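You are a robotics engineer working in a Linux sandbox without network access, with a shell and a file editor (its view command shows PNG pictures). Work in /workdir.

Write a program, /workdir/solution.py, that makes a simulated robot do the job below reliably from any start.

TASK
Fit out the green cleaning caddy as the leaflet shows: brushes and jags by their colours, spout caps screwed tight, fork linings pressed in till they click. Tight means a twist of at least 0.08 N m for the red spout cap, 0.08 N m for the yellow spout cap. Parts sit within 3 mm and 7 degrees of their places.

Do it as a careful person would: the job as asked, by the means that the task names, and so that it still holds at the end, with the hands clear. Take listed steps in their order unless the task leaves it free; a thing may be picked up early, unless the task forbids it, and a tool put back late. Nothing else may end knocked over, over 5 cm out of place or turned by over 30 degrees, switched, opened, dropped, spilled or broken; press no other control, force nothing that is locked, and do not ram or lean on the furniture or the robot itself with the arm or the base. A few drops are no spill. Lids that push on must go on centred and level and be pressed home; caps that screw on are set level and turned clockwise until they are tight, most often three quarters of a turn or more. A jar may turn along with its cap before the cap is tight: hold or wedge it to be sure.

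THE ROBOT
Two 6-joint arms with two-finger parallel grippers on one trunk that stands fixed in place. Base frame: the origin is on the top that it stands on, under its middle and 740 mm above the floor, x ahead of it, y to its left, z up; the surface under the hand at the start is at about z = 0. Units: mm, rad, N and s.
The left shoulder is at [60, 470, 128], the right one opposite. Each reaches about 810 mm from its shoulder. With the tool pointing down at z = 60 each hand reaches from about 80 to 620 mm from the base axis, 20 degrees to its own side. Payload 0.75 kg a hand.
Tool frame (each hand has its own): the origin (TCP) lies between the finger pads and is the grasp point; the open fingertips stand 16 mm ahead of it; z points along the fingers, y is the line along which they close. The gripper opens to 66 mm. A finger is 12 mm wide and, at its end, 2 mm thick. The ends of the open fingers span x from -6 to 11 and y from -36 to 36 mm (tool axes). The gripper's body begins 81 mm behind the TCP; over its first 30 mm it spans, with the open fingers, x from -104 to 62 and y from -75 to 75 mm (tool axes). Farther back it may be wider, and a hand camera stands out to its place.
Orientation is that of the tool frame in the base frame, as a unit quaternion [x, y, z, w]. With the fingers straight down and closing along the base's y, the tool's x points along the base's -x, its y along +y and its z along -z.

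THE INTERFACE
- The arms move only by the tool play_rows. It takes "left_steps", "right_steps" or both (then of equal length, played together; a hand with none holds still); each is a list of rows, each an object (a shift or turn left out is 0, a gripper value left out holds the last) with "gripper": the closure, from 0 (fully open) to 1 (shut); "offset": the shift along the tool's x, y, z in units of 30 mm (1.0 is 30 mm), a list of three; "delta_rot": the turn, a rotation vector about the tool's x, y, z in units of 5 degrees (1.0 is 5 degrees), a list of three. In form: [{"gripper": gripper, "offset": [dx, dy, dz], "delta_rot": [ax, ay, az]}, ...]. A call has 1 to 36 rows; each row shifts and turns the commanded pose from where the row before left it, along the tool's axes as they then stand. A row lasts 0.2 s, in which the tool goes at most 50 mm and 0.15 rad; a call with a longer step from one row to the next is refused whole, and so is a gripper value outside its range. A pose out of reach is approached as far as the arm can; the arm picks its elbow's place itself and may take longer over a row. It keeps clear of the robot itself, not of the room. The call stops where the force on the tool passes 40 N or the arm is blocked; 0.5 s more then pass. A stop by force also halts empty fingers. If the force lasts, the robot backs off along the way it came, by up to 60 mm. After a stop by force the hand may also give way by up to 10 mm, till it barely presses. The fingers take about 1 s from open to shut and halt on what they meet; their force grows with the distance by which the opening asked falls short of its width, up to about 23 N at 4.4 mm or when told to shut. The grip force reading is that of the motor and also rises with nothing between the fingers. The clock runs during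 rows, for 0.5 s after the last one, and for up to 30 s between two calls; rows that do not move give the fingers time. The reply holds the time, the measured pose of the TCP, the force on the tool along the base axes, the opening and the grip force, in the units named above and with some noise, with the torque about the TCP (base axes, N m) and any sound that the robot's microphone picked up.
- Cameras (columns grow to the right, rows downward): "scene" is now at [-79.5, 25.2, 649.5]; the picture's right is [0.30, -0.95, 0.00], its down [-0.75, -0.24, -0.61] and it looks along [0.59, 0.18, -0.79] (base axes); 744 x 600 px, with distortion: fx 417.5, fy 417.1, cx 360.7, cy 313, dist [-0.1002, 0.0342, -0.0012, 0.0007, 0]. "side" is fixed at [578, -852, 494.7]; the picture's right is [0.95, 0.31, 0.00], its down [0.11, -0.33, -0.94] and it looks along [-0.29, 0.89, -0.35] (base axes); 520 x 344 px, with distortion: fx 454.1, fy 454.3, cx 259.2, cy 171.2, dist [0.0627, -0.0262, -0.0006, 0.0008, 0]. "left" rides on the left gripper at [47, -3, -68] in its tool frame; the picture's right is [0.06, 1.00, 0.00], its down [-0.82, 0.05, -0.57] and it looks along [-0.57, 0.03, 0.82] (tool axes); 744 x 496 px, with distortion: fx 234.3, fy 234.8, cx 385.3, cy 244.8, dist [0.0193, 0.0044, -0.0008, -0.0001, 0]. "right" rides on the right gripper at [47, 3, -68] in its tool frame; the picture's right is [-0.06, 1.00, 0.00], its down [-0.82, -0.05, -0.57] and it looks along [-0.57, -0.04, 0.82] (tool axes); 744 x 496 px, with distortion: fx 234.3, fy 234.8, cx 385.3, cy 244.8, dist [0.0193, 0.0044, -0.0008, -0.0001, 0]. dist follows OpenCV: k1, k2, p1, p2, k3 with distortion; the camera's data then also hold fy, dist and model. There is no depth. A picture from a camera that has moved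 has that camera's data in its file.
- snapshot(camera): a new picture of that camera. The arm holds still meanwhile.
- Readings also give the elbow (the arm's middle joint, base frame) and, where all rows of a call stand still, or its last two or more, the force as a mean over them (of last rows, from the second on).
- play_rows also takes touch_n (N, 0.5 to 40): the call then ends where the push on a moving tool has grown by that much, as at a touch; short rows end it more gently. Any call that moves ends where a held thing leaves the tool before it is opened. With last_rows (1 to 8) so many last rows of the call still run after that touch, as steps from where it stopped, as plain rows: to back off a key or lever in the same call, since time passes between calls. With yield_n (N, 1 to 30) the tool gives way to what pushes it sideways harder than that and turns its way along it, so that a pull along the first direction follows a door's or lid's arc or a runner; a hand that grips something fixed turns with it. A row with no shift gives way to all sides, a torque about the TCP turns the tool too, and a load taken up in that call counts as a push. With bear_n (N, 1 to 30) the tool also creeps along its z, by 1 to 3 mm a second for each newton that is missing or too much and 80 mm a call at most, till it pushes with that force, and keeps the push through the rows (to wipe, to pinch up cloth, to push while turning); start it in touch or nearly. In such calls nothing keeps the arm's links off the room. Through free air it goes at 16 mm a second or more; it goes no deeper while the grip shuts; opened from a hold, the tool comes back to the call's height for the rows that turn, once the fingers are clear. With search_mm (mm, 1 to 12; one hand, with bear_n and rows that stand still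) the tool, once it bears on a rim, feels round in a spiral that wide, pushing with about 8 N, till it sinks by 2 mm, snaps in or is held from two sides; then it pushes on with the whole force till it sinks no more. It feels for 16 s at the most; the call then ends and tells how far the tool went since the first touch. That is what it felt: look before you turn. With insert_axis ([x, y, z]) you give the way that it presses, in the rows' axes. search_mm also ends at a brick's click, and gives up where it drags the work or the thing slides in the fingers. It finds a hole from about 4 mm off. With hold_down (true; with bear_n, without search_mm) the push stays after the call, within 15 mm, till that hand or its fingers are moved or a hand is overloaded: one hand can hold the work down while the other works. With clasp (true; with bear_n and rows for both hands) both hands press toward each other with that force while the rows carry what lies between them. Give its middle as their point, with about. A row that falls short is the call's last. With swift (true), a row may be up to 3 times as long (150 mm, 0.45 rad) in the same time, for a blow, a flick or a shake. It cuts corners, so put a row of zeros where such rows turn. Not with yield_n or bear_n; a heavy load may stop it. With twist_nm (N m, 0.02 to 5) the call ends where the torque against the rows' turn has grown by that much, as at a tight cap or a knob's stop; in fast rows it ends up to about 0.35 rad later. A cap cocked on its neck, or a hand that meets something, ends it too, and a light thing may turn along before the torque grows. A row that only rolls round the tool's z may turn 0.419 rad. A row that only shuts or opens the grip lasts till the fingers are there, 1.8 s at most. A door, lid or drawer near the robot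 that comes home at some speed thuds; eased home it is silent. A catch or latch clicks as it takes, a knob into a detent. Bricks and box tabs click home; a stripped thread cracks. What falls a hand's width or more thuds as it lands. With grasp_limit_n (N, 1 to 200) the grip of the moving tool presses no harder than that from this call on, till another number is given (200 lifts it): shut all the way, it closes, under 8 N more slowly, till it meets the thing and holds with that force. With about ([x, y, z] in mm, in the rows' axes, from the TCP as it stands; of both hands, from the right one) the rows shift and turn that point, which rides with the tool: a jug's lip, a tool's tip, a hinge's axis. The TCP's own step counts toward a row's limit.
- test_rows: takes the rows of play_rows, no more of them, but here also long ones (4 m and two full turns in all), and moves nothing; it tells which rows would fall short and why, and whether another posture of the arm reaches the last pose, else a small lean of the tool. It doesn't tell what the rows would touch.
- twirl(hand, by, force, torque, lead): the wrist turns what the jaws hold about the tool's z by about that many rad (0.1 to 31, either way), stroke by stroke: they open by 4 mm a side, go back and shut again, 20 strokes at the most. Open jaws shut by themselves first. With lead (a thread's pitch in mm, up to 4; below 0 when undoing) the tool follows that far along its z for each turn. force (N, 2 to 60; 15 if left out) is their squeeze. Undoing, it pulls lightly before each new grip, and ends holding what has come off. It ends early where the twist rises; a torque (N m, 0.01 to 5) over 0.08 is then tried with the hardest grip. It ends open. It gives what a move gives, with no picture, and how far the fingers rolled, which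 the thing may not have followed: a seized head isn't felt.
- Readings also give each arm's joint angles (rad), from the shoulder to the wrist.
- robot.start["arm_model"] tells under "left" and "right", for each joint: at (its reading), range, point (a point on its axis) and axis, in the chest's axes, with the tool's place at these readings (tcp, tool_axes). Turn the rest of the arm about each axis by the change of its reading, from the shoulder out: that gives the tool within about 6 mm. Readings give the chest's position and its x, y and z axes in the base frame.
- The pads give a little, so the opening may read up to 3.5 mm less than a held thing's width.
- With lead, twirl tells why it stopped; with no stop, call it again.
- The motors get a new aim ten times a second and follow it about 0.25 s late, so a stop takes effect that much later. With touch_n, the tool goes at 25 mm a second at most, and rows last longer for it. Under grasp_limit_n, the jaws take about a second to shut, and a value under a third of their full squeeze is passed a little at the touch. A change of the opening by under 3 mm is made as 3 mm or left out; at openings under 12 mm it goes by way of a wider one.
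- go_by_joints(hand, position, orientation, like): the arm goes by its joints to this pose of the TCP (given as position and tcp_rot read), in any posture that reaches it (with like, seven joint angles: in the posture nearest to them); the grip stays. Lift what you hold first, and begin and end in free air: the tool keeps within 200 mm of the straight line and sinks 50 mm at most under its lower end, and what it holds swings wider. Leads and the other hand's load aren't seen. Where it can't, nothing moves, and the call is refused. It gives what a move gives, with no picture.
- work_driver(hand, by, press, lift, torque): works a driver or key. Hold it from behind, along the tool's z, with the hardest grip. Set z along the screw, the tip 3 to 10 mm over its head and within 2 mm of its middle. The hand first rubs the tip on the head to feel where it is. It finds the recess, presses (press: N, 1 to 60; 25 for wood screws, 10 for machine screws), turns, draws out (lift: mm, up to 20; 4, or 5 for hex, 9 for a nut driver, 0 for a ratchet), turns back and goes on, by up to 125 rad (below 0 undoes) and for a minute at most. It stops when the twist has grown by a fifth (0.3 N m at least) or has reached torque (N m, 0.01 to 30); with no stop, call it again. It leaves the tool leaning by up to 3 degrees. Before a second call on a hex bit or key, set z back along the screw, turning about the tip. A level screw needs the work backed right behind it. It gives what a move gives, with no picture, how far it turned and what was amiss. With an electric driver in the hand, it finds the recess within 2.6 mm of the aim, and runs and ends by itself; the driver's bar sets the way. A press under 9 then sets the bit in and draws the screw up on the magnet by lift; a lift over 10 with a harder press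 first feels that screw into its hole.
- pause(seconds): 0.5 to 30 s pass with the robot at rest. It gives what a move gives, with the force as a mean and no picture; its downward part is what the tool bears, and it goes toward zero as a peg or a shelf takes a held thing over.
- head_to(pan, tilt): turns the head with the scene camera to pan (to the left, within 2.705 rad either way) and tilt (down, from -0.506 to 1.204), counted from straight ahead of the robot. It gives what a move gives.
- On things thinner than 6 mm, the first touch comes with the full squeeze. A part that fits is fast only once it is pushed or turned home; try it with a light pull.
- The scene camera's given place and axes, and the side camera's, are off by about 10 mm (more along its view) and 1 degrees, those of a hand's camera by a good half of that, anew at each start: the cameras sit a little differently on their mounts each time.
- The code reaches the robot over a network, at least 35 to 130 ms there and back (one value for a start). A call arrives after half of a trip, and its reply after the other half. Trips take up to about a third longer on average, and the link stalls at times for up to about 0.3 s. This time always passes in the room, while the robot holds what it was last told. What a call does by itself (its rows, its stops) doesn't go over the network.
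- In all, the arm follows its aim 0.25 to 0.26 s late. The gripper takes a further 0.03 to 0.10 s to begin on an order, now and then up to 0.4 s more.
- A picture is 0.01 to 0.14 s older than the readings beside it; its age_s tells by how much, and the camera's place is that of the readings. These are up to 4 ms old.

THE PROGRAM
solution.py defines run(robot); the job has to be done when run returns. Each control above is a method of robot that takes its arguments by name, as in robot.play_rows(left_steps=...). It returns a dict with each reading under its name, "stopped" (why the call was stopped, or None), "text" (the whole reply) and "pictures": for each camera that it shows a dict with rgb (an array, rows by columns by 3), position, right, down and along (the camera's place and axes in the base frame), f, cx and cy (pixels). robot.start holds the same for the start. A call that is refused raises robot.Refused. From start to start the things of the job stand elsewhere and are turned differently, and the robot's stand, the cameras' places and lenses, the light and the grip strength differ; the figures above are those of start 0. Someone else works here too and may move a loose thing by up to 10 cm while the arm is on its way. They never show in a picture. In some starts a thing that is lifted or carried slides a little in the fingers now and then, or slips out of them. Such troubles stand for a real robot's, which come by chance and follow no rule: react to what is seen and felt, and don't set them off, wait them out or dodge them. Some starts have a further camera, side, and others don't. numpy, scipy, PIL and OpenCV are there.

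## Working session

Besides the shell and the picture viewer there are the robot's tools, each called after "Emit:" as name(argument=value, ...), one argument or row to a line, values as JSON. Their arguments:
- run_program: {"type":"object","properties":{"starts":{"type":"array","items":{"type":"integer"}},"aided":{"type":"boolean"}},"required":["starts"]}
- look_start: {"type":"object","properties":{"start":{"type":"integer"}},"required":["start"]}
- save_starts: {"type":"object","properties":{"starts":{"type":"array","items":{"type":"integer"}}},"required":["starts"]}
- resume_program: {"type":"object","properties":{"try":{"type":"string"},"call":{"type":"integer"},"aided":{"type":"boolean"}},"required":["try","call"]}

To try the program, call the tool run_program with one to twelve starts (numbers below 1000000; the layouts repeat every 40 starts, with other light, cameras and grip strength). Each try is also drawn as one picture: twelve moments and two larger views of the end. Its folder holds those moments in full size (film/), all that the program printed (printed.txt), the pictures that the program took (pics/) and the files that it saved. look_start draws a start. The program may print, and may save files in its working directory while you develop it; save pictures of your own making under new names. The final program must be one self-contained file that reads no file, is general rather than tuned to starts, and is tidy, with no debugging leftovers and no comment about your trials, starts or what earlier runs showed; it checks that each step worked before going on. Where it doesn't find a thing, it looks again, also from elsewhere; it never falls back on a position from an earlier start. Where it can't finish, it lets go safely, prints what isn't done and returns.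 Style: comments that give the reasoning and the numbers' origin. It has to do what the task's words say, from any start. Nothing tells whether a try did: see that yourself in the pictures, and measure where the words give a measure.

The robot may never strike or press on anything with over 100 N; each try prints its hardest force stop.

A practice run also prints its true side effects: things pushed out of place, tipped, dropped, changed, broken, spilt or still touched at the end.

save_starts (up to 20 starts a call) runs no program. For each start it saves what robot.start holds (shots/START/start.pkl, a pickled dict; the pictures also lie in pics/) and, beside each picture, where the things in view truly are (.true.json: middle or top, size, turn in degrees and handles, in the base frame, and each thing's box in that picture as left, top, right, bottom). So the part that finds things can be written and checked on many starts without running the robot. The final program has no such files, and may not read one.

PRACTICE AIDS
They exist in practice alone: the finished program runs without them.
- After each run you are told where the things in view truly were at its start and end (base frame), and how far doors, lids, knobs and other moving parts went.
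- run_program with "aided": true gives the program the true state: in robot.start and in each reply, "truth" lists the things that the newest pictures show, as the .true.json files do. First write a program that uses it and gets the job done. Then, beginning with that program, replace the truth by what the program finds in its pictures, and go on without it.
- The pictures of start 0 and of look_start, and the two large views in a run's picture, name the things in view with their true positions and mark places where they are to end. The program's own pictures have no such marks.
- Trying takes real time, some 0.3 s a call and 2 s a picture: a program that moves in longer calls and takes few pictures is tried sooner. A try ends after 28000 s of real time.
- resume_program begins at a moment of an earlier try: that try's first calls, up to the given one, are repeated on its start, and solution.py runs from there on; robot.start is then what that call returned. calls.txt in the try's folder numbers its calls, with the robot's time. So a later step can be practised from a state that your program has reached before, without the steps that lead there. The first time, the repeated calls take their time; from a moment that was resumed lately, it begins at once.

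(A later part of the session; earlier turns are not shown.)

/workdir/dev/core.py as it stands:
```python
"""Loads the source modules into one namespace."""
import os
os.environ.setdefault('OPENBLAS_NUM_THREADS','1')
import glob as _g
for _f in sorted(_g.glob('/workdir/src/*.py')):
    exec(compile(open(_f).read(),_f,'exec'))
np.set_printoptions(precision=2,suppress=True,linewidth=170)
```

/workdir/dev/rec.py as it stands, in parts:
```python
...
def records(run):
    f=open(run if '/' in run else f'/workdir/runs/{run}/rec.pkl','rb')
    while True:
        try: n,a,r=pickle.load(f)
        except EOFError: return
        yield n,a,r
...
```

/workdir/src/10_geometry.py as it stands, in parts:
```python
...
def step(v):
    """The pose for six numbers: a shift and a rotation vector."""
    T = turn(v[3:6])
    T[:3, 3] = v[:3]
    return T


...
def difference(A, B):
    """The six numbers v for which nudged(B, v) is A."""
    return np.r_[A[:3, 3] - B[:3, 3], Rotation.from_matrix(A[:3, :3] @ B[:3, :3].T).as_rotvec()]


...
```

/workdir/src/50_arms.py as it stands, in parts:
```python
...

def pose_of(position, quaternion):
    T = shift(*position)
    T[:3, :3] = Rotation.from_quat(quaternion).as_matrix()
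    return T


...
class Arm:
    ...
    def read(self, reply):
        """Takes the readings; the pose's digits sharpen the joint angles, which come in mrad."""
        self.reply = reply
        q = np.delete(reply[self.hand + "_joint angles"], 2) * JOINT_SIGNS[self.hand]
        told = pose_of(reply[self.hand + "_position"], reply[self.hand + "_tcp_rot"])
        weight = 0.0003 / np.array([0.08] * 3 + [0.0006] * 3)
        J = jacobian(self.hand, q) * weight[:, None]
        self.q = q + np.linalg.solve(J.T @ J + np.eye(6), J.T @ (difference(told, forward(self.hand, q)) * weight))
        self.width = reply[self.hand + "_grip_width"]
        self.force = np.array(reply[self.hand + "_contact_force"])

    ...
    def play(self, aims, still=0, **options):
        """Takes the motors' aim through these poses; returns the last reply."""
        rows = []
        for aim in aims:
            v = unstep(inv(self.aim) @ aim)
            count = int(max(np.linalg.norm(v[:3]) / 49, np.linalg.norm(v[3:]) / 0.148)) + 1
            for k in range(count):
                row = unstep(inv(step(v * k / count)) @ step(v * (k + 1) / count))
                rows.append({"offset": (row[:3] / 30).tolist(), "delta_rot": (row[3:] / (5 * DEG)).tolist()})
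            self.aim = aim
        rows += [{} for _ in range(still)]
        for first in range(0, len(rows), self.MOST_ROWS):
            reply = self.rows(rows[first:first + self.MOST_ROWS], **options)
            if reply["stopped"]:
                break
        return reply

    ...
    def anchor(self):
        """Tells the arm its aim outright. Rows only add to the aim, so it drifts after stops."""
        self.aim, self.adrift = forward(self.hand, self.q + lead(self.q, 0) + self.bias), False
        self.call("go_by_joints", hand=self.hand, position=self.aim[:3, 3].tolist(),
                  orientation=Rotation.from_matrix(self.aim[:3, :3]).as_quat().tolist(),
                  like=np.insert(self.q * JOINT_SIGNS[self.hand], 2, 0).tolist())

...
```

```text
truly, at the start (base frame, mm): caddy fork middle [445.0, 525.0, 85.0], turned -90.0 degrees; caddy fork middle [445.0, 595.0, 85.0], turned -90.0 degrees; three colour tip block middle [229.0, 636.0, 32.0], turned 158.0 degrees; red bore brush middle [455.0, 262.0, 56.0], turned -90.0 degrees; yellow bore brush middle [455.0, 430.0, 56.0], turned -90.0 degrees; blue bore brush middle [455.0, 206.0, 56.0], turned -90.0 degrees; red patch jag middle [455.0, 150.0, 47.0], turned -90.0 degrees; yellow patch jag middle [455.0, 318.0, 47.0], turned -90.0 degrees; blue patch jag middle [455.0, 374.0, 47.0], turned -90.0 degrees; square solvent bottle middle [414.0, 47.0, 55.0], turned -168.0 degrees; square oil bottle middle [540.0, 34.0, 40.0], turned -158.0 degrees; patch tin middle [170.0, 255.0, 21.0], turned -63.0 degrees; wooden rod handle middle [410.0, -105.0, 71.0], turned -90.0 degrees; brass rod guide middle [213.0, 25.0, 27.0], turned -21.0 degrees; orange fork lining middle [361.0, 665.0, 25.0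], turned -44.0 degrees; red spout cap middle [356.0, 21.0, 26.0], turned -116.0 degrees
truly, at the end (base frame, mm): caddy fork middle [445.0, 525.0, 85.0], turned -90.0 degrees; caddy fork middle [445.0, 595.0, 85.0], turned -90.0 degrees; three colour tip block middle [229.0, 636.0, 32.0], turned 158.0 degrees; red bore brush middle [455.0, 262.0, 56.0], turned -90.0 degrees; yellow bore brush middle [455.0, 430.0, 56.0], turned -90.0 degrees; blue bore brush middle [455.0, 206.0, 56.0], turned -90.0 degrees; red patch jag middle [455.0, 150.0, 47.0], turned -90.0 degrees; yellow patch jag middle [455.0, 318.0, 47.0], turned -90.0 degrees; blue patch jag middle [455.0, 374.0, 47.0], turned -90.0 degrees; square solvent bottle middle [414.0, 47.0, 55.0], turned -168.0 degrees; square oil bottle middle [540.0, 34.0, 40.0], turned -158.0 degrees; patch tin middle [170.0, 255.0, 21.0], turned -63.0 degrees; wooden rod handle middle [410.0, -105.0, 71.0], turned -90.0 degrees; brass rod guide middle [213.0, 25.0, 27.0], turned -21.0 degrees; orange fork lining middle [361.0, 665.0, 25.0], turned -44.0 degrees; red spout cap middle [356.0, 21.0, 26.0], turned -116.0 degrees

start 13: the program crashed; ended at 22 s after 12 calls; force stops 0; side effects: none; picture: runs/009_start13/film.png
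truly, at the start (base frame, mm): caddy fork middle [445.0, 375.0, 85.0], turned -90.0 degrees; caddy fork middle [445.0, 445.0, 85.0], turned -90.0 degrees; three colour tip block middle [334.0, 430.0, 32.0], turned -110.0 degrees; red bore brush middle [455.0, 112.0, 56.0], turned -90.0 degrees; yellow bore brush middle [455.0, 280.0, 56.0], turned -90.0 degrees; blue bore brush middle [455.0, 56.0, 56.0], turned -90.0 degrees; red patch jag middle [455.0, 0.0, 47.0], turned -90.0 degrees; yellow patch jag middle [455.0, 168.0, 47.0], turned -90.0 degrees; blue patch jag middle [455.0, 224.0, 47.0], turned -90.0 degrees; square solvent bottle middle [583.0, -215.0, 22.0], turned 151.0 degrees; square oil bottle middle [201.0, -127.0, 52.0], turned 146.0 degrees; patch tin middle [168.0, 175.0, 15.0], turned -145.0 degrees; wooden rod handle middle [410.0, -255.0, 71.0], turned -90.0 degrees; brass rod guide middle [466.0, -262.0, 27.0], turned -99.0 degrees; orange fork lining middle [489.0, 542.0, 25.0], turned -29.0 degrees; orange fork lining middle [429.0, 515.0, 25.0], turned -18.0 degrees
truly, at the end (base frame, mm): caddy fork middle [445.0, 375.0, 85.0], turned -90.0 degrees; caddy fork middle [445.0, 445.0, 85.0], turned -90.0 degrees; three colour tip block middle [334.0, 430.0, 32.0], turned -110.0 degrees; red bore brush middle [455.0, 112.0, 56.0], turned -90.0 degrees; yellow bore brush middle [455.0, 280.0, 56.0], turned -90.0 degrees; blue bore brush middle [455.0, 56.0, 56.0], turned -90.0 degrees; red patch jag middle [455.0, 0.0, 47.0], turned -90.0 degrees; yellow patch jag middle [455.0, 168.0, 47.0], turned -90.0 degrees; blue patch jag middle [455.0, 224.0, 47.0], turned -90.0 degrees; square solvent bottle middle [583.0, -215.0, 22.0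], turned 151.0 degrees; square oil bottle middle [201.0, -127.0, 52.0], turned 146.0 degrees; patch tin middle [168.0, 175.0, 15.0], turned -145.0 degrees; wooden rod handle middle [410.0, -255.0, 71.0], turned -90.0 degrees; brass rod guide middle [466.0, -262.0, 27.0], turned -99.0 degrees; orange fork lining middle [489.0, 542.0, 25.0], turned -29.0 degrees; orange fork lining middle [429.0, 515.0, 25.0], turned -18.0 degrees
Traceback (most recent call last):
  File "solution.py", line 4, in run
    def run(robot): live.live(robot)
                    ~~~~~~~~~^^^^^^^
  File "/workdir/dev/live.py", line 7, in live
    go(rec.Rec(robot),int(re.search(r'start(\d+)',os.getcwd()).group(1)))
    ~~^^^^^^^^^^^^^^^^^^^^^^^^^^^^^^^^^^^^^^^^^^^^^^^^^^^^^^^^^^^^^^^^^^^
  File "/workdir/dev/live.py", line 5, in go
    core.ROBOT[0]=robot;core.load_truth(start);core.run(robot)
                                               ~~~~~~~~^^^^^^^
  File "/workdir/src/80_job.py", line 116, in run
    Job(robot).run()
    ~~~~~~~~~~~~~~^^
  File "/workdir/src/80_job.py", line 110, in run
    self.survey()
    ~~~~~~~~~~~^^
  File "/workdir/src/80_job.py", line 64, in survey
    self.calibrate(arm)
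    ~~~~~~~~~~~~~~^^^^^
  File "/workdir/src/80_job.py", line 81, in calibrate
    self.go(arm, tools[k])
    ~~~~~~~^^^^^^^^^^^^^^^
  File "/workdir/src/80_job.py", line 24, in go
    self.travel(arm, target)
    ~~~~~~~~~~~^^^^^^^^^^^^^
  File "/workdir/src/80_job.py", line 35, in travel
    raise Setback("the arm was stopped on its way")
core.Setback: the arm was stopped on its way

start 0: the program crashed; ended at 58 s after 33 calls; force stops 1, the hardest at 40 N; side effects: caddy board is still touched; picture: runs/009_start0/film.png
truly, at the start (base frame, mm): caddy fork middle [445.0, 425.0, 85.0], turned -90.0 degrees; caddy fork middle [445.0, 495.0, 85.0], turned -90.0 degrees; three colour tip block middle [227.0, 493.0, 32.0], turned -166.0 degrees; red bore brush middle [455.0, 162.0, 56.0], turned -90.0 degrees; yellow bore brush middle [455.0, 330.0, 56.0], turned -90.0 degrees; blue bore brush middle [455.0, 106.0, 56.0], turned -90.0 degrees; red patch jag middle [455.0, 50.0, 47.0], turned -90.0 degrees; yellow patch jag middle [455.0, 218.0, 47.0], turned -90.0 degrees; blue patch jag middle [455.0, 274.0, 47.0], turned -90.0 degrees; square solvent bottle middle [231.0, -71.0, 55.0], turned -107.0 degrees; square oil bottle middle [475.0, -184.0, 52.0], turned -140.0 degrees; patch tin middle [171.0, 110.0, 21.0], turned 17.0 degrees; wooden rod handle middle [410.0, -205.0, 71.0], turned -90.0 degrees; brass rod guide middle [533.0, -136.0, 15.0], turned -124.0 degrees; orange fork lining middle [455.0, 580.0, 34.0], turned -90.0 degrees; orange fork lining middle [370.0, 580.0, 34.0], turned -90.0 degrees
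truly, at the end (base frame, mm): caddy fork middle [445.0, 425.0, 85.0], turned -90.0 degrees; caddy fork middle [445.0, 495.0, 85.0], turned -90.0 degrees; three colour tip block middle [227.0, 493.0, 32.0], turned -166.0 degrees; red bore brush middle [455.0, 162.0, 56.0], turned -90.0 degrees; yellow bore brush middle [455.0, 330.0, 56.0], turned -90.0 degrees; blue bore brush middle [455.0, 106.0, 56.0], turned -90.0 degrees; red patch jag middle [455.0, 50.0, 47.0], turned -90.0 degrees; yellow patch jag middle [455.0, 218.0, 47.0], turned -90.0 degrees; blue patch jag middle [455.0, 274.0, 47.0], turned -90.0 degrees; square solvent bottle middle [274.0, -156.0, 55.0], turned -110.0 degrees; square oil bottle middle [475.0, -184.0, 52.0], turned -140.0 degrees; patch tin middle [171.0, 110.0, 21.0], turned 17.0 degrees; wooden rod handle middle [410.0, -205.0, 71.0], turned -90.0 degrees; brass rod guide middle [533.0, -136.0, 15.0], turned -124.0 degrees; orange fork lining middle [455.0, 580.0, 34.0], turned -90.0 degrees; orange fork lining middle [370.0, 580.0, 34.0], turned -90.0 degrees
Traceback (most recent call last):
  File "solution.py", line 4, in run
    def run(robot): live.live(robot)
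                    ~~~~~~~~~^^^^^^^
  File "/workdir/dev/live.py", line 7, in live
    go(rec.Rec(robot),int(re.search(r'start(\d+)',os.getcwd()).group(1)))
    ~~^^^^^^^^^^^^^^^^^^^^^^^^^^^^^^^^^^^^^^^^^^^^^^^^^^^^^^^^^^^^^^^^^^^
  File "/workdir/dev/live.py", line 5, in go
    core.ROBOT[0]=robot;core.load_truth(start);core.run(robot)
                                               ~~~~~~~~^^^^^^^
  File "/workdir/src/80_job.py", line 116, in run
    Job(robot).run()
    ~~~~~~~~~~~~~~^^
  File "/workdir/src/80_job.py", line 110, in run
    self.survey()
    ~~~~~~~~~~~^^
  File "/workdir/src/80_job.py", line 64, in survey
    self.calibrate(arm)
    ~~~~~~~~~~~~~~^^^^^
  File "/workdir/src/80_job.py", line 81, in calibrate
    self.go(arm, tools[k])
    ~~~~~~~^^^^^^^^^^^^^^^
  File "/workdir/src/80_job.py", line 24, in go
    self.travel(arm, target)
    ~~~~~~~~~~~^^^^^^^^^^^^^
  File "/workdir/src/80_job.py", line 35, in travel
    raise Setback("the arm was stopped on its way")
core.Setback: the arm was stopped on its way

start 3: the program crashed; ended at 53 s after 29 calls; force stops 1, the hardest at 56 N; side effects: none; picture: runs/009_start3/film.png
truly, at the start (base frame, mm): caddy fork middle [445.0, 475.0, 85.0], turned -90.0 degrees; caddy fork middle [445.0, 545.0, 85.0], turned -90.0 degrees; three colour tip block middle [222.0, 614.0, 32.0], turned 111.0 degrees; red bore brush middle [455.0, 212.0, 56.0], turned -90.0 degrees; yellow bore brush middle [455.0, 380.0, 56.0], turned -90.0 degrees; blue bore brush middle [455.0, 156.0, 56.0], turned -90.0 degrees; red patch jag middle [455.0, 100.0, 47.0], turned -90.0 degrees; yellow patch jag middle [455.0, 268.0, 47.0], turned -90.0 degrees; blue patch jag middle [455.0, 324.0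, 47.0], turned -90.0 degrees; square solvent bottle middle [101.0, 160.0, 22.0], turned -106.0 degrees; square oil bottle middle [566.0, -51.0, 17.0], turned 64.0 degrees; patch tin middle [211.0, -109.0, 27.0], turned 84.0 degrees; wooden rod handle middle [410.0, -155.0, 71.0], turned -90.0 degrees; brass rod guide middle [500.0, -60.0, 27.0], turned 0.0 degrees; orange fork lining middle [404.0, 642.0, 25.0], turned 112.0 degrees; orange fork lining middle [334.0, 571.0, 25.0], turned -7.0 degrees
truly, at the end (base frame, mm): caddy fork middle [445.0, 475.0, 85.0], turned -90.0 degrees; caddy fork middle [445.0, 545.0, 85.0], turned -90.0 degrees; three colour tip block middle [222.0, 614.0, 32.0], turned 111.0 degrees; red bore brush middle [455.0, 212.0, 56.0], turned -90.0 degrees; yellow bore brush middle [455.0, 380.0, 56.0], turned -90.0 degrees; blue bore brush middle [455.0, 156.0, 56.0], turned -90.0 degrees; red patch jag middle [455.0, 100.0, 47.0], turned -90.0 degrees; yellow patch jag middle [455.0, 268.0, 47.0], turned -90.0 degrees; blue patch jag middle [455.0, 324.0, 47.0], turned -90.0 degrees; square solvent bottle middle [101.0, 160.0, 22.0], turned -106.0 degrees; square oil bottle middle [566.0, -51.0, 17.0], turned 64.0 degrees; patch tin middle [211.0, -109.0, 27.0], turned 84.0 degrees; wooden rod handle middle [410.0, -155.0, 71.0], turned -90.0 degrees; brass rod guide middle [500.0, -60.0, 27.0], turned 0.0 degrees; orange fork lining middle [404.0, 642.0, 25.0], turned 112.0 degrees; orange fork lining middle [334.0, 571.0, 25.0], turned -7.0 degrees
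Traceback (most recent call last):
  File "solution.py", line 4, in run
    def run(robot): live.live(robot)
                    ~~~~~~~~~^^^^^^^
  File "/workdir/dev/live.py", line 7, in live
    go(rec.Rec(robot),int(re.search(r'start(\d+)',os.getcwd()).group(1)))
    ~~^^^^^^^^^^^^^^^^^^^^^^^^^^^^^^^^^^^^^^^^^^^^^^^^^^^^^^^^^^^^^^^^^^^
  File "/workdir/dev/live.py", line 5, in go
    core.ROBOT[0]=robot;core.load_truth(start);core.run(robot)
                                               ~~~~~~~~^^^^^^^
  File "/workdir/src/80_job.py", line 116, in run
    Job(robot).run()
    ~~~~~~~~~~~~~~^^
  File "/workdir/src/80_job.py", line 110, in run
    self.survey()
    ~~~~~~~~~~~^^
  File "/workdir/src/80_job.py", line 65, in survey
    self.sweep(self.world.parts)
    ~~~~~~~~~~^^^^^^^^^^^^^^^^^^
  File "/workdir/src/80_job.py", line 100, in sweep
    view = self.look_at(apply(self.world.caddy, (*spot, 30)), distance, eyes)
  File "/workdir/src/80_job.py", line 47, in look_at
    self.go(arm, tool)
    ~~~~~~~^^^^^^^^^^^
  File "/workdir/src/80_job.py", line 24, in go
    self.travel(arm, target)
    ~~~~~~~~~~~^^^^^^^^^^^^^
  File "/workdir/src/80_job.py", line 35, in travel
    raise Setback("the arm was stopped on its way")
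core.Setback: the arm was stopped on its way

start 8: the program crashed; ended at 64 s after 32 calls; force stops 0; side effects: none; picture: runs/009_start8/film.png
truly, at the start (base frame, mm): caddy fork middle [445.0, 475.0, 85.0], turned -90.0 degrees; caddy fork middle [445.0, 545.0, 85.0], turned -90.0 degrees; three colour tip block middle [203.0, 587.0, 32.0], turned 54.0 degrees; red bore brush middle [455.0, 212.0, 56.0], turned -90.0 degrees; yellow bore brush middle [455.0, 380.0, 56.0], turned -90.0 degrees; blue bore brush middle [455.0, 156.0, 56.0], turned -90.0 degrees; red patch jag middle [455.0, 100.0, 47.0], turned -90.0 degrees; yellow patch jag middle [455.0, 268.0, 47.0], turned -90.0 degrees; blue patch jag middle [455.0, 324.0, 47.0], turned -90.0 degrees; square solvent bottle middle [317.0, -53.0, 55.0], turned 39.0 degrees; square oil bottle middle [209.0, -30.0, 52.0], turned 177.0 degrees; patch tin middle [166.0, 41.0, 15.0], turned -29.0 degrees; wooden rod handle middle [410.0, -155.0, 71.0], turned -90.0 degrees; brass rod guide middle [339.0, -158.0, 27.0], turned 180.0 degrees; orange fork lining middle [480.0, 652.0, 25.0], turned 44.0 degrees; orange fork lining middle [370.0, 630.0, 34.0], turned -90.0 degrees
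truly, at the end (base frame, mm): caddy fork middle [445.0, 475.0, 85.0], turned -90.0 degrees; caddy fork middle [445.0, 545.0, 85.0], turned -90.0 degrees; three colour tip block middle [203.0, 587.0, 32.0], turned 54.0 degrees; red bore brush middle [455.0, 212.0, 56.0], turned -90.0 degrees; yellow bore brush middle [455.0, 380.0, 56.0], turned -90.0 degrees; blue bore brush middle [455.0, 156.0, 56.0], turned -90.0 degrees; red patch jag middle [455.0, 100.0, 47.0], turned -90.0 degrees; yellow patch jag middle [455.0, 268.0, 47.0], turned -90.0 degrees; blue patch jag middle [455.0, 324.0, 47.0], turned -90.0 degrees; square solvent bottle middle [327.0, -110.0, 55.0], turned 21.0 degrees; square oil bottle middle [209.0, -30.0, 52.0], turned 177.0 degrees; patch tin middle [166.0, 41.0, 15.0], turned -29.0 degrees; wooden rod handle middle [410.0, -155.0, 71.0], turned -90.0 degrees; brass rod guide middle [339.0, -158.0, 27.0], turned 180.0 degrees; orange fork lining middle [480.0, 652.0, 25.0], turned 44.0 degrees; orange fork lining middle [370.0, 630.0, 34.0], turned -90.0 degrees
Traceback (most recent call last):
  File "solution.py", line 4, in run
    def run(robot): live.live(robot)
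                    ~~~~~~~~~^^^^^^^
  File "/workdir/dev/live.py", line 7, in live
    go(rec.Rec(robot),int(re.search(r'start(\d+)',os.getcwd()).group(1)))
    ~~^^^^^^^^^^^^^^^^^^^^^^^^^^^^^^^^^^^^^^^^^^^^^^^^^^^^^^^^^^^^^^^^^^^
  File "/workdir/dev/live.py", line 5, in go
    core.ROBOT[0]=robot;core.load_truth(start);core.run(robot)
                                               ~~~~~~~~^^^^^^^
  File "/workdir/src/80_job.py", line 116, in run
    Job(robot).run()
    ~~~~~~~~~~~~~~^^
  File "/workdir/src/80_job.py", line 110, in run
    self.survey()
    ~~~~~~~~~~~^^
  File "/workdir/src/80_job.py", line 65, in survey
    self.sweep(self.world.parts)
    ~~~~~~~~~~^^^^^^^^^^^^^^^^^^
  File "/workdir/src/80_job.py", line 100, in sweep
    view = self.look_at(apply(self.world.caddy, (*spot, 30)), distance, eyes)
  File "/workdir/src/80_job.py", line 47, in look_at
    self.go(arm, tool)
    ~~~~~~~^^^^^^^^^^^
  File "/workdir/src/80_job.py", line 24, in go
    self.travel(arm, target)
    ~~~~~~~~~~~^^^^^^^^^^^^^
  File "/workdir/src/80_job.py", line 32, in travel
    reply = arm.travel(route(self.world, arm, target, body))
                       ~~~~~^^^^^^^^^^^^^^^^^^^^^^^^^^^^^^^
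  File "/workdir/src/70_planning.py", line 84, in route
    raise Setback("there is no clear way")
core.Setback: there is no clear way

start 9: the program crashed; ended at 84 s after 40 calls; force stops 1, the hardest at 42 N; side effects: none; picture: runs/009_start9/film.png
truly, at the start (base frame, mm): caddy fork middle [445.0, 425.0, 85.0], turned -90.0 degrees; caddy fork middle [445.0, 495.0, 85.0], turned -90.0 degrees; three colour tip block middle [314.0, 512.0, 32.0], turned -17.0 degrees; red bore brush middle [455.0, 162.0, 56.0], turned -90.0 degrees; yellow bore brush middle [455.0, 330.0, 56.0], turned -90.0 degrees; blue bore brush middle [455.0, 106.0, 56.0], turned -90.0 degrees; red patch jag middle [455.0, 50.0, 47.0], turned -90.0 degrees; yellow patch jag middle [455.0, 218.0, 47.0], turned -90.0 degrees; blue patch jag middle [455.0, 274.0, 47.0], turned -90.0 degrees; square solvent bottle middle [443.0, -14.0, 55.0], turned 71.0 degrees; square oil bottle middle [403.0, -150.0, 52.0], turned 162.0 degrees; patch tin middle [172.0, 67.0, 21.0], turned 54.0 degrees; wooden rod handle middle [410.0, -205.0, 71.0], turned -90.0 degrees; brass rod guide middle [232.0, -42.0, 27.0], turned 38.0 degrees; orange fork lining middle [455.0, 580.0, 34.0], turned -90.0 degrees; orange fork lining middle [370.0, 580.0, 34.0], turned -90.0 degrees
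truly, at the end (base frame, mm): caddy fork middle [445.0, 425.0, 85.0], turned -90.0 degrees; caddy fork middle [445.0, 495.0, 85.0], turned -90.0 degrees; three colour tip block middle [314.0, 512.0, 32.0], turned -17.0 degrees; red bore brush middle [455.0, 162.0, 56.0], turned -90.0 degrees; yellow bore brush middle [455.0, 330.0, 56.0], turned -90.0 degrees; blue bore brush middle [455.0, 106.0, 56.0], turned -90.0 degrees; red patch jag middle [455.0, 50.0, 47.0], turned -90.0 degrees; yellow patch jag middle [455.0, 218.0, 47.0], turned -90.0 degrees; blue patch jag middle [455.0, 274.0, 47.0], turned -90.0 degrees; square solvent bottle middle [443.0, -14.0, 55.0], turned 71.0 degrees; square oil bottle middle [403.0, -150.0, 52.0], turned 162.0 degrees; patch tin middle [172.0, 67.0, 21.0], turned 54.0 degrees; wooden rod handle middle [410.0, -205.0, 71.0], turned -90.0 degrees; brass rod guide middle [232.0, -42.0, 27.0], turned 38.0 degrees; orange fork lining middle [455.0, 580.0, 34.0], turned -90.0 degrees; orange fork lining middle [370.0, 580.0, 34.0], turned -90.0 degrees
Traceback (most recent call last):
  File "solution.py", line 4, in run
    def run(robot): live.live(robot)
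                    ~~~~~~~~~^^^^^^^
  File "/workdir/dev/live.py", line 7, in live
    go(rec.Rec(robot),int(re.search(r'start(\d+)',os.getcwd()).group(1)))
    ~~^^^^^^^^^^^^^^^^^^^^^^^^^^^^^^^^^^^^^^^^^^^^^^^^^^^^^^^^^^^^^^^^^^^
  File "/workdir/dev/live.py", line 5, in go
    core.ROBOT[0]=robot;core.load_truth(start);core.run(robot)
                                               ~~~~~~~~^^^^^^^
  File "/workdir/src/80_job.py", line 116, in run
    Job(robot).run()
    ~~~~~~~~~~~~~~^^
  File "/workdir/src/80_job.py", line 110, in run
    self.survey()
    ~~~~~~~~~~~^^
  File "/workdir/src/80_job.py", line 65, in survey
    self.sweep(self.world.parts)
    ~~~~~~~~~~^^^^^^^^^^^^^^^^^^
  File "/workdir/src/80_job.py", line 100, in sweep
    view = self.look_at(apply(self.world.caddy, (*spot, 30)), distance, eyes)
  File "/workdir/src/80_job.py", line 47, in look_at
    self.go(arm, tool)
    ~~~~~~~^^^^^^^^^^^
  File "/workdir/src/80_job.py", line 24, in go
    self.travel(arm, target)
    ~~~~~~~~~~~^^^^^^^^^^^^^
  File "/workdir/src/80_job.py", line 35, in travel
    raise Setback("the arm was stopped on its way")
core.Setback: the arm was stopped on its way
```

```bash
cd /workdir/runs && for s in 13 16 30 0 17; do echo == $s; grep -v detect 009_start$s/log.txt | cut -c1-220; done
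```

```text
== 13
   0    0.0     1 caddy [310.01 140.61] -0.8660343419229749
   5    7.2     2 mount 0.96 [ 5.61 -2.35  6.01  0.01 -0.01 -0.  ]
   5    7.2     2 see left 0.92 400 (284.0,140.6,172.0 t0.0 a0 y-0.0) [-0.02 -0.01 -0.    1.75  0.37 -0.94] [312.18 144.29]
   7   12.2     2 see left 0.98 397 (236.5,140.6,152.3 t45.0 a0 y180.0) [-0.46  0.12 -0.29  1.63  0.54 -3.01] [309.68 142.43]
   9   16.9     2 see left 0.86 396 (382.8,140.6,152.8 t22.0 a180 y180.0) [-0.44  0.32 -0.41  1.92  0.42 -2.84] [311.34 141.45]
  11   20.9     2 see left 0.85 375 (336.0,189.3,162.5 t22.0 a-90 y180.0) [-0.47  0.29 -0.35  1.93  0.45 -2.93] [311.19 141.57]
  12   22.4 STOP play_rows stopped in row 4 (left hand): the arm was blocked (upper arm on something outside); the commanded pose is now the measured one
== 16
   0    0.0     1 caddy [294.11 180.39] -1.0405653281893916
   5    7.9     1 mount 0.96 [-5.12  1.09  3.85 -0.01 -0.01  0.01]
   5    7.9     2 see left 0.89 400 (268.1,180.4,172.0 t0.0 a0 y-0.0) [-1.33  0.04 -0.02  2.15 -2.    2.87] [312.86 189.67]
   7   13.2     2 see left 0.82 400 (220.6,180.4,152.3 t45.0 a0 y180.0) [-1.19 -0.17  0.15  2.09 -1.94  3.5 ] [312.21 191.41]
   9   18.3     2 see left 0.86 390 (366.9,180.4,152.8 t22.0 a180 y180.0) [-1.12 -0.02  0.15  2.37 -2.21  3.76] [314.06 190.54]
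  11   22.4     2 see left 0.91 365 (320.1,229.1,162.5 t22.0 a-90 y180.0) [-1.15  0.04  0.08  2.34 -2.16  3.65] [313.8  190.33]
  12   24.4 STOP play_rows stopped in row 6 (left hand): the arm was blocked (upper arm on something outside); the commanded pose is now the measured one
== 30
   0    0.0     1 caddy [300.13 176.65] 0.9037637257116107
   5    6.0     1 mount 0.96 [-3.43 -5.61  0.59 -0.    0.   -0.  ]
   5    6.0     2 see left 0.88 400 (274.1,176.7,172.0 t0.0 a0 y-0.0) [-0.83 -0.12 -0.28  0.72 -3.64 -0.6 ] [317.97 190.12]
   7   11.7     2 see left 0.85 400 (226.6,176.7,152.3 t45.0 a0 y180.0) [-0.62  0.49 -1.08  0.63 -3.64  0.38] [321.89 187.39]
   9   16.9     3 see left 0.86 393 (372.9,176.7,152.8 t22.0 a180 y180.0) [-0.64  0.02 -0.34  1.2  -3.8   0.52] [323.13 190.1 ]
  11   21.2     3 see left 0.92 364 (326.1,225.4,162.5 t22.0 a-90 y180.0) [-0.7   0.04 -0.34  1.22 -3.68  0.27] [322.86 190.16]
  12   23.3 STOP play_rows stopped in row 7 (left hand): the arm was blocked (upper arm on something outside); the commanded pose is now the measured one
== 0
   0    0.0     1 caddy [321.63 189.29] 0.26700856292386577
   5    6.5     2 mount 0.97 [  4.22   4.71 -11.99   0.    -0.     0.  ]
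   5    6.5     2 see left 0.96 400 (295.6,189.3,172.0 t0.0 a0 y-0.0) [ 0.58 -0.08 -0.16 -4.89 -1.51  0.25] [310.15 181.93]
   7   12.2     2 see left 0.94 400 (248.1,189.3,152.3 t45.0 a0 y180.0) [ 0.89 -0.23 -0.04 -5.02 -1.26  1.62] [310.21 183.49]
   9   16.5     2 see left 0.71 399 (394.4,189.3,152.8 t22.0 a180 y180.0) [ 0.9  -0.02 -0.18 -4.81 -1.22  1.74] [311.69 182.81]
  11   19.6     3 see left 0.88 389 (347.6,238.0,162.5 t22.0 a-90 y180.0) [ 0.84  0.08 -0.25 -4.8  -1.19  1.5 ] [311.72 182.02]
  13   23.2     3 see left 0.91 400 (312.3,153.9,169.4 t22.0 a44 y-177.8) [ 0.83 -0.01 -0.18 -4.81 -1.22  1.52] [311.46 182.04]
  15   28.4     3 see left 0.86 400 (337.2,352.1,162.5 t22.0 a-134 y-45.0) [ 0.84 -0.1  -0.07 -4.8  -1.24  1.58] [311.28 182.54]
  18   35.4     3 mount 0.95 [ 4.03 -0.12  3.1   0.   -0.01  0.  ]
  18   35.4     4 see right 0.82 400 (283.7,23.9,162.5 t22.0 a89 y-0.0) [-0.74 -0.04  0.43 -0.4   0.33 -3.83] [314.09 185.11]
  20   40.9     4 see right 0.84 400 (236.1,72.5,152.3 t45.0 a0 y180.0) [-0.59 -0.4   0.91 -0.53  0.16 -3.31] [312.93 184.2 ]
  22   46.7     4 see right 0.69 399 (335.7,23.9,162.5 t22.0 a90 y180.0) [-0.59 -0.07  0.27 -0.51  0.7  -3.36] [312.91 184.38]
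  24   48.5     5 see right 0.46 334 (245.4,76.7,203.4 t45.0 a44 y-170.3) [-0.59 -0.07  0.27 -0.51  0.7  -3.36] [312.91 184.38]
  26   49.8     5 see right 0.46 330 (175.5,-21.6,163.4 t45.0 a44 y9.7) [-0.59 -0.07  0.27 -0.51  0.7  -3.36] [312.91 184.38]
  28   52.1     5 see right 0.83 379 (309.7,-0.3,152.8 t22.0 a90 y90.0) [-0.57 -0.06  0.25 -0.52  0.73 -3.29] [312.81 184.27]
  31   54.4     6 see right 0.90 345 (271.3,41.1,183.4 t45.0 a89 y-0.0) [-0.56 -0.08  0.28 -0.51  0.72 -3.24] [312.7  184.17]
  33   58.1 STOP play_rows stopped in row 9 (right hand): the force on the tool passed its limit at 40 N (the readings are from after the stop); the commanded pose is now the measured one
== 17
   0    0.0     1 caddy [326.34 191.21] -0.6335982688255218
   5    6.0     2 mount 0.97 [-3.64  4.18  2.88  0.01  0.    0.  ]
   5    6.0     2 see left 0.99 400 (300.3,191.2,172.0 t0.0 a0 y-0.0) [ 0.12  0.05 -0.14 -0.62 -2.47  1.29] [317.87 189.33]
   7   11.7     2 see left 0.93 400 (252.8,191.2,152.3 t45.0 a0 y180.0) [ 0.07  0.12 -0.29 -0.54 -2.37  1.08] [317.79 189.29]
   9   15.7     2 see left 0.77 399 (399.1,191.2,152.8 t22.0 a180 y180.0) [ 0.1   0.13 -0.24 -0.42 -2.52  1.18] [318.51 189.09]
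  11   18.1     3 see left 0.90 385 (352.3,239.9,162.5 t22.0 a-90 y180.0) [ 0.1   0.1  -0.18 -0.4  -2.56  1.19] [318.48 189.17]
  13   21.0     3 see left 0.98 400 (317.0,155.8,169.4 t22.0 a44 y-177.8) [ 0.1   0.13 -0.21 -0.4  -2.56  1.18] [318.59 189.12]
  15   26.0     3 see left 0.94 400 (343.6,354.0,162.5 t22.0 a-134 y-45.0) [ 0.09  0.05 -0.11 -0.36 -2.58  1.16] [318.46 189.51]
  18   32.5     3 mount 0.92 [ 8.7  -2.46  0.6   0.   -0.01  0.01]
  18   32.5     4 see right 0.82 400 (292.3,30.8,162.5 t22.0 a89 y-0.0) [ 0.58  0.3  -0.11 -2.16 -1.48 -0.38] [317.56 188.65]
  20   39.0     4 see right 0.92 400 (308.9,44.1,169.4 t22.0 a44 y-177.8) [ 0.39  0.35 -0.13 -1.92 -1.4  -0.7 ] [317.33 188.38]
  22   41.2     4 see right 0.76 400 (358.5,48.1,183.4 t45.0 a90 y180.0) [ 0.19  0.53 -0.38 -1.73 -1.42 -1.11] [317.92 188.83]
  24   44.7     5 see right 0.96 400 (244.8,79.5,152.3 t45.0 a0 y180.0) [ 0.15  0.44 -0.21 -1.65 -1.46 -1.19] [317.58 188.45]
  26   47.4     5 see right 0.95 400 (252.6,83.7,203.4 t45.0 a44 y-170.3) [ 0.16  0.4  -0.12 -1.63 -1.48 -1.15] [317.39 188.28]
  28   51.6     5 see right 0.76 400 (318.3,6.7,152.8 t22.0 a90 y90.0) [ 0.13  0.4  -0.14 -1.59 -1.45 -1.2 ] [317.5  188.31]
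  30   54.1     5 sweep (60, -330) right
  32   59.0     9 sweep (230, -320) right
  33   64.3 STOP play_rows stopped in row 14 (right hand): the force on the tool passed its limit at 42 N (the readings are from after the stop); the commanded pose is now the measured one
```

View /workdir/runs/009_start0/film.png

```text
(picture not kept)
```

```bash
cd /workdir/dev && cat > tr.py <<'E'
from core import *
import rec,sys
run=sys.argv[1]
lo=int(sys.argv[2]) if len(sys.argv)>2 else 0
aim={}
for i,(n,a,r) in enumerate(rec.records(run)):
    if n=='start':
        for h in HANDS: aim[h]=pose_of(r[h+'_position'],r[h+'_tcp_rot'])
        continue
    if n=='go_by_joints': aim[a['hand']]=pose_of(a['position'],a['orientation']);h=a['hand'];rows=[]
    elif n=='play_rows':
        h='left' if 'left_steps' in a else 'right';rows=a[h+'_steps'];zs=[]
        for row in rows:
            aim[h]=aim[h]@step(np.r_[np.array(row.get('offset',[0,0,0]))*30,np.array(row.get('delta_rot',[0,0,0]))*5*DEG]);zs.append(aim[h][2,3])
    else: continue
    T=pose_of(r[h+'_position'],r[h+'_tcp_rot']);d=difference(T,aim[h])
    if i>=lo: print(i,n[:4],h,len(rows),'t%.1f'%r['t'],'aim',aim[h][:3,3].round(),'err',d[:3].round(1),np.degrees(d[3:]).round(1),'q',np.delete(r[h+'_joint angles'],2),'minz %d'%min(zs) if rows else '',r['text'][:160].replace('\n',' ') if r['stopped'] or np.abs(d[:3]).max()>20 else '')
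    if r['stopped']: aim[h]=T
E
python3 tr.py 009_start0; python3 tr.py 009_start13 9
```

```text
1 go_b right 0 t1.8 aim [ 396. -469.  291.] err [ 1.   0.  -4.8] [-0.1  0.8  0. ] q [ 0.   -0.05  1.44 -0.    1.77  0.  ]  
2 play right 5 t3.4 aim [ 299. -442.  273.] err [ 2.4 -2.2 -3.5] [-0.2  1.  -0.3] q [ 0.11 -0.37  1.81  0.    1.71  0.11] minz 272 
3 go_b left 0 t4.2 aim [366. 403. 295.] err [ 0.5 -0.1 -4. ] [ 0.2  0.8 -0. ] q [ 0.22 -0.12  1.5  -0.    1.78  0.22]  
4 play left 8 t6.5 aim [295. 188. 172.] err [ 0.1  2.  -1.3] [ 0.6  0.4 -0. ] q [0.87 0.04 1.71 0.   1.4  0.87] minz 171 
6 play left 29 t12.2 aim [255. 188. 163.] err [ 8.1 10.9 24.2] [-15.2   5.9  21.9] q [ 1.34 -0.15  2.06 -0.8   1.25 -1.09] minz 163 t: 12.2 left_position: [263.6, 198.5, 187.3] left_tcp_rot: [0.907, 0.206, 0.364, 0.036] left_contact_force: [0.5, -3.5, 0.5] left_ft_torque: [0.07, 0.03, 0.1] l
8 play left 16 t16.5 aim [398. 199. 150.] err [-9.9 55.6  2.1] [-15.1   6.   21.2] q [ 0.37  0.3   1.51  0.43  1.62 -2.48] minz 149 t: 16.5 left_position: [387.9, 254.2, 151.9] left_tcp_rot: [0.954, 0.16, -0.227, 0.116] left_contact_force: [-3.2, 1.5, -0.6] left_ft_torque: [0.04, -0.08, 0.02
10 play left 9 t19.6 aim [344. 247. 159.] err [-19.9  34.3  -2.2] [-15.6   6.6  21.4] q [ 0.32 -0.25  2.19  0.6   1.03 -2.74] minz 152 t: 19.6 left_position: [324.1, 281.5, 156.9] left_tcp_rot: [0.945, 0.171, -0.014, 0.278] left_contact_force: [2.8, -0.7, 0.3] left_ft_torque: [-0.04, 0.1, -0.06
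12 play left 13 t23.2 aim [319. 155. 177.] err [14.5 42.  22.5] [-15.4   6.3  21.3] q [ 0.9   0.1   1.56 -0.22  1.51 -1.85] minz 148 t: 23.2 left_position: [333.2, 196.6, 200.0] left_tcp_rot: [0.977, 0.184, 0.092, -0.061] left_contact_force: [-2.7, 3.2, -2.1] left_ft_torque: [-0.1, -0.02, -0.
14 play left 21 t28.4 aim [332. 364. 160.] err [-61.7  17.6 -28.2] [-15.7   6.1  21. ] q [-0.04 -0.21  2.26  0.52  1.44 -0.68] minz 160 t: 28.4 left_position: [269.8, 381.5, 131.9] left_tcp_rot: [0.227, 0.928, -0.287, -0.068] left_contact_force: [1.8, -0.3, -0.4] left_ft_torque: [0.07, -0.08, 0.
16 play left 11 t31.9 aim [302. 414. 276.] err [-74.7  34.7 -44.4] [-16.2   6.8  21.5] q [-0.09 -0.57  2.1   0.18  1.73  0.29] minz 139 t: 31.9 left_position: [227.3, 449.2, 231.7] left_tcp_rot: [-0.181, 0.978, -0.085, -0.063] left_contact_force: [0.2, -0.1, -1.9] left_ft_torque: [-0.02, -0.11, 
17 play right 14 t35.4 aim [282.  28. 169.] err [-0.6 -4.5 -9.1] [-1.4  0.6  0.1] q [1.08 0.42 1.25 0.2  1.14 1.03] minz 169 
19 play right 32 t40.9 aim [227.  79. 160.] err [ 30.6 -29.8   6.9] [ 43.2  22.7 -61.7] q [ 1.34  0.61  0.92 -0.37  1.45 -0.43] minz 160 t: 40.9 left_position: [227.1, 449.9, 233.9] left_tcp_rot: [-0.18, 0.978, -0.083, -0.059] left_contact_force: [0.2, 0.3, -0.7] left_ft_torque: [-0.01, -0.06, -0
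21 play right 22 t46.7 aim [330.  31. 182.] err [-73.3 -69.5 -76.3] [ 44.2  23.5 -61.3] q [ 1.19  0.11  2.27 -2.79  0.34  2.14] minz 162 t: 46.7 left_position: [227.3, 449.9, 234.4] left_tcp_rot: [-0.18, 0.978, -0.083, -0.059] left_contact_force: [1.1, 0.3, -0.6] left_ft_torque: [-0.02, -0.03, -0
23 play right 25 t48.5 aim [237.  85. 210.] err [   6.3 -116.1 -115.6] [ 63.4  50.5 -50.4] q [ 1.34  0.2   2.27 -2.37  0.58  2.04] minz 118 t: 48.5 left_position: [227.3, 449.9, 234.5] left_tcp_rot: [-0.179, 0.979, -0.083, -0.058] left_contact_force: [0.3, 0.4, -0.3] left_ft_torque: [-0.02, -0.01, 0
25 play right 26 t49.8 aim [166. -13. 178.] err [ 77.6 -18.  -83.4] [-33.7 -64.4  51. ] q [ 1.34  0.2   2.27 -2.36  0.58  2.04] minz 114 t: 49.8 left_position: [227.3, 449.9, 234.6] left_tcp_rot: [-0.179, 0.979, -0.083, -0.058] left_contact_force: [0.1, 0.2, 0.1] left_ft_torque: [-0.03, -0.03, 0.
27 play right 28 t52.1 aim [301.  12. 163.] err [-29.4  -9.6 -52.4] [ 25.9 -62.6  29.3] q [ 1.17  0.26  2.17 -3.05  0.52  1.8 ] minz 127 t: 52.1 left_position: [227.3, 449.9, 234.7] left_tcp_rot: [-0.179, 0.979, -0.083, -0.058] left_contact_force: [1.2, 0.5, -0.3] left_ft_torque: [-0.06, -0.01, -
29 play right 36 t53.4 aim [263.  53. 230.] err [  10.1  -47.2 -116.4] [ -24.8 -134.7   73.8] q [ 1.17  0.27  2.17 -3.05  0.58  1.77] minz 135 t: 53.4 left_position: [227.3, 449.9, 234.8] left_tcp_rot: [-0.179, 0.979, -0.083, -0.058] left_contact_force: [1.4, 0.1, -0.3] left_ft_torque: [0.0, -0.01, 0.0
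30 play right 2 t54.4 aim [264.  51. 190.] err [ 23.7 -18.6 -59.3] [ -25.2 -134.3   74.7] q [ 1.16  0.3   2.04 -3.06  0.46  1.77] minz 189 t: 54.4 left_position: [227.3, 449.9, 234.8] left_tcp_rot: [-0.179, 0.979, -0.083, -0.058] left_contact_force: [0.3, -0.1, 0.3] left_ft_torque: [-0.02, -0.02, 0
32 play right 36 t55.7 aim [322.  16. 255.] err [ -33.4   16.7 -124.9] [-19.4 -42.2  85.2] q [ 1.16  0.3   2.04 -3.06  0.46  1.77] minz 158 t: 55.7 left_position: [227.3, 449.9, 234.9] left_tcp_rot: [-0.179, 0.979, -0.083, -0.058] left_contact_force: [1.1, 0.5, 0.4] left_ft_torque: [-0.02, -0.07, 0.
33 play right 9 t58.1 aim [232.  61. 160.] err [  70.8  -96.5 -111.3] [-18.7 -42.6  84.9] q [ 1.18  0.31  2.1  -1.98  0.31  0.59] minz 160 t: 58.1 left_position: [227.4, 449.8, 235.1] left_tcp_rot: [-0.18, 0.978, -0.083, -0.058] left_contact_force: [-0.2, -0.4, 0.1] left_ft_torque: [-0.02, 0.07, -0
10 play left 16 t20.9 aim [333. 185. 163.] err [-39.7  60.8 -15.6] [-25.2   8.4  39.7] q [ 0.46 -0.4   2.47  0.95  0.64 -2.62] minz 154 t: 20.9 left_position: [293.3, 245.5, 147.9] left_tcp_rot: [0.859, 0.325, 0.005, 0.395] left_contact_force: [0.2, 0.2, 2.1] left_ft_torque: [0.04, 0.05, -0.06] 
12 play left 20 t22.4 aim [296.  99. 171.] err [-20.5 153.5 -31. ] [-73.6   6.9  48.2] q [ 0.52 -0.52  2.62  1.11  0.47 -2.54] minz 164 t: 22.4 left_position: [275.3, 252.9, 140.2] left_tcp_rot: [0.799, 0.42, 0.006, 0.432] left_contact_force: [-0.8, -0.2, -1.3] left_ft_torque: [-0.01, -0.07, 0.1
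```

```bash
cd /workdir/dev && python3 - <<'E'
from core import *
import rec,re
for i,(n,a,r) in enumerate(rec.records('009_start0')):
    if i in (6,19,21,23,25,29):
        t=r['text'];print(i,[l for l in t.split('\n') if not re.match(r'(left_|right_|t:|chest|head)',l)], [k for k in r if not re.match(r'(left_|right_|t$|chest|head)',k)])
    if i in (6,):
        print(np.array([np.r_[np.array(x['offset'])*30,np.array(x['delta_rot'])*5*DEG] for x in a['left_steps']]).round(3)[::3])
E
cat ../runs/009_start0/calls.txt | head -12 | cut -c1-250
```

```text
6 ["left hand out of reach, approached as far as the arm can: row 23 (row 23: the arm would meet the robot's body; short by 2.0 mm and 0.087 rad)", "left joints allow a turn about the tool's z of: [1.92, -4.014]"] ['stopped', 'text', 'left hand out of reach, approached as far as the arm can', "left joints allow a turn about the tool's z of", 'truth', 'pictures']
[[  0.95   2.95  -5.8   -0.    -0.02   0.05]
 [  2.51   1.21   0.88  -0.03  -0.02   0.12]
 [  2.12   0.21   0.09  -0.03  -0.02   0.12]
 [  1.41  -0.39  -0.64  -0.04  -0.01   0.12]
 [  0.59  -0.52  -1.31  -0.04  -0.     0.12]
 [ -0.11  -0.19  -1.94  -0.04   0.01   0.12]
 [ -0.52   0.47  -2.51  -0.04   0.01   0.12]
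 [ -0.49   1.31  -3.03  -0.03   0.02   0.12]
 [  0.     2.12  -3.5   -0.03   0.03   0.12]
 [-17.13   2.72  14.8    0.01  -0.     0.01]]
19 ["right hand out of reach, approached as far as the arm can: row 21 (row 21: the arm would meet the robot's body; short by 4.0 mm and 0.122 rad)", "right joints allow a turn about the tool's z of: [3.491, -2.618]"] ['stopped', 'text', 'right hand out of reach, approached as far as the arm can', "right joints allow a turn about the tool's z of", 'truth', 'pictures']
21 ["right joints allow a turn about the tool's z of: [0.873, -5.236]"] ['stopped', 'text', "right joints allow a turn about the tool's z of", 'truth', 'pictures']
23 ["right hand out of reach, approached as far as the arm can: row 3 (row 3: the arm would meet the robot's body; short by 11.0 mm and 0.14 rad)", "right joints allow a turn about the tool's z of: [0.873, -5.061]"] ['stopped', 'text', 'right hand out of reach, approached as far as the arm can', "right joints allow a turn about the tool's z of", 'truth', 'pictures']
25 ["right hand out of reach, approached as far as the arm can: row 1 (row 1: the arm would meet the robot's body; short by 12.0 mm and 0.14 rad)", "right joints allow a turn about the tool's z of: [0.873, -5.061]"] ['stopped', 'text', 'right hand out of reach, approached as far as the arm can', "right joints allow a turn about the tool's z of", 'truth', 'pictures']
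29 ['right hand out of reach, approached as far as the arm can: row 1 (row 1: joint 4 at its end (1 is at the shoulder); short by 3.0 mm and 0.105 rad)', "right joints allow a turn about the tool's z of: [1.222, -4.712]"] ['stopped', 'text', 'right hand out of reach, approached as far as the arm can', "right joints allow a turn about the tool's z of", 'truth', 'pictures']
1 1.8 s go_by_joints
2 3.4 s play_rows
3 4.2 s go_by_joints
4 6.5 s play_rows
5 6.6 s snapshot
6 12.2 s play_rows
7 12.4 s snapshot
8 16.5 s play_rows
9 16.6 s snapshot
10 19.6 s play_rows
11 19.7 s snapshot
12 23.2 s play_rows
```

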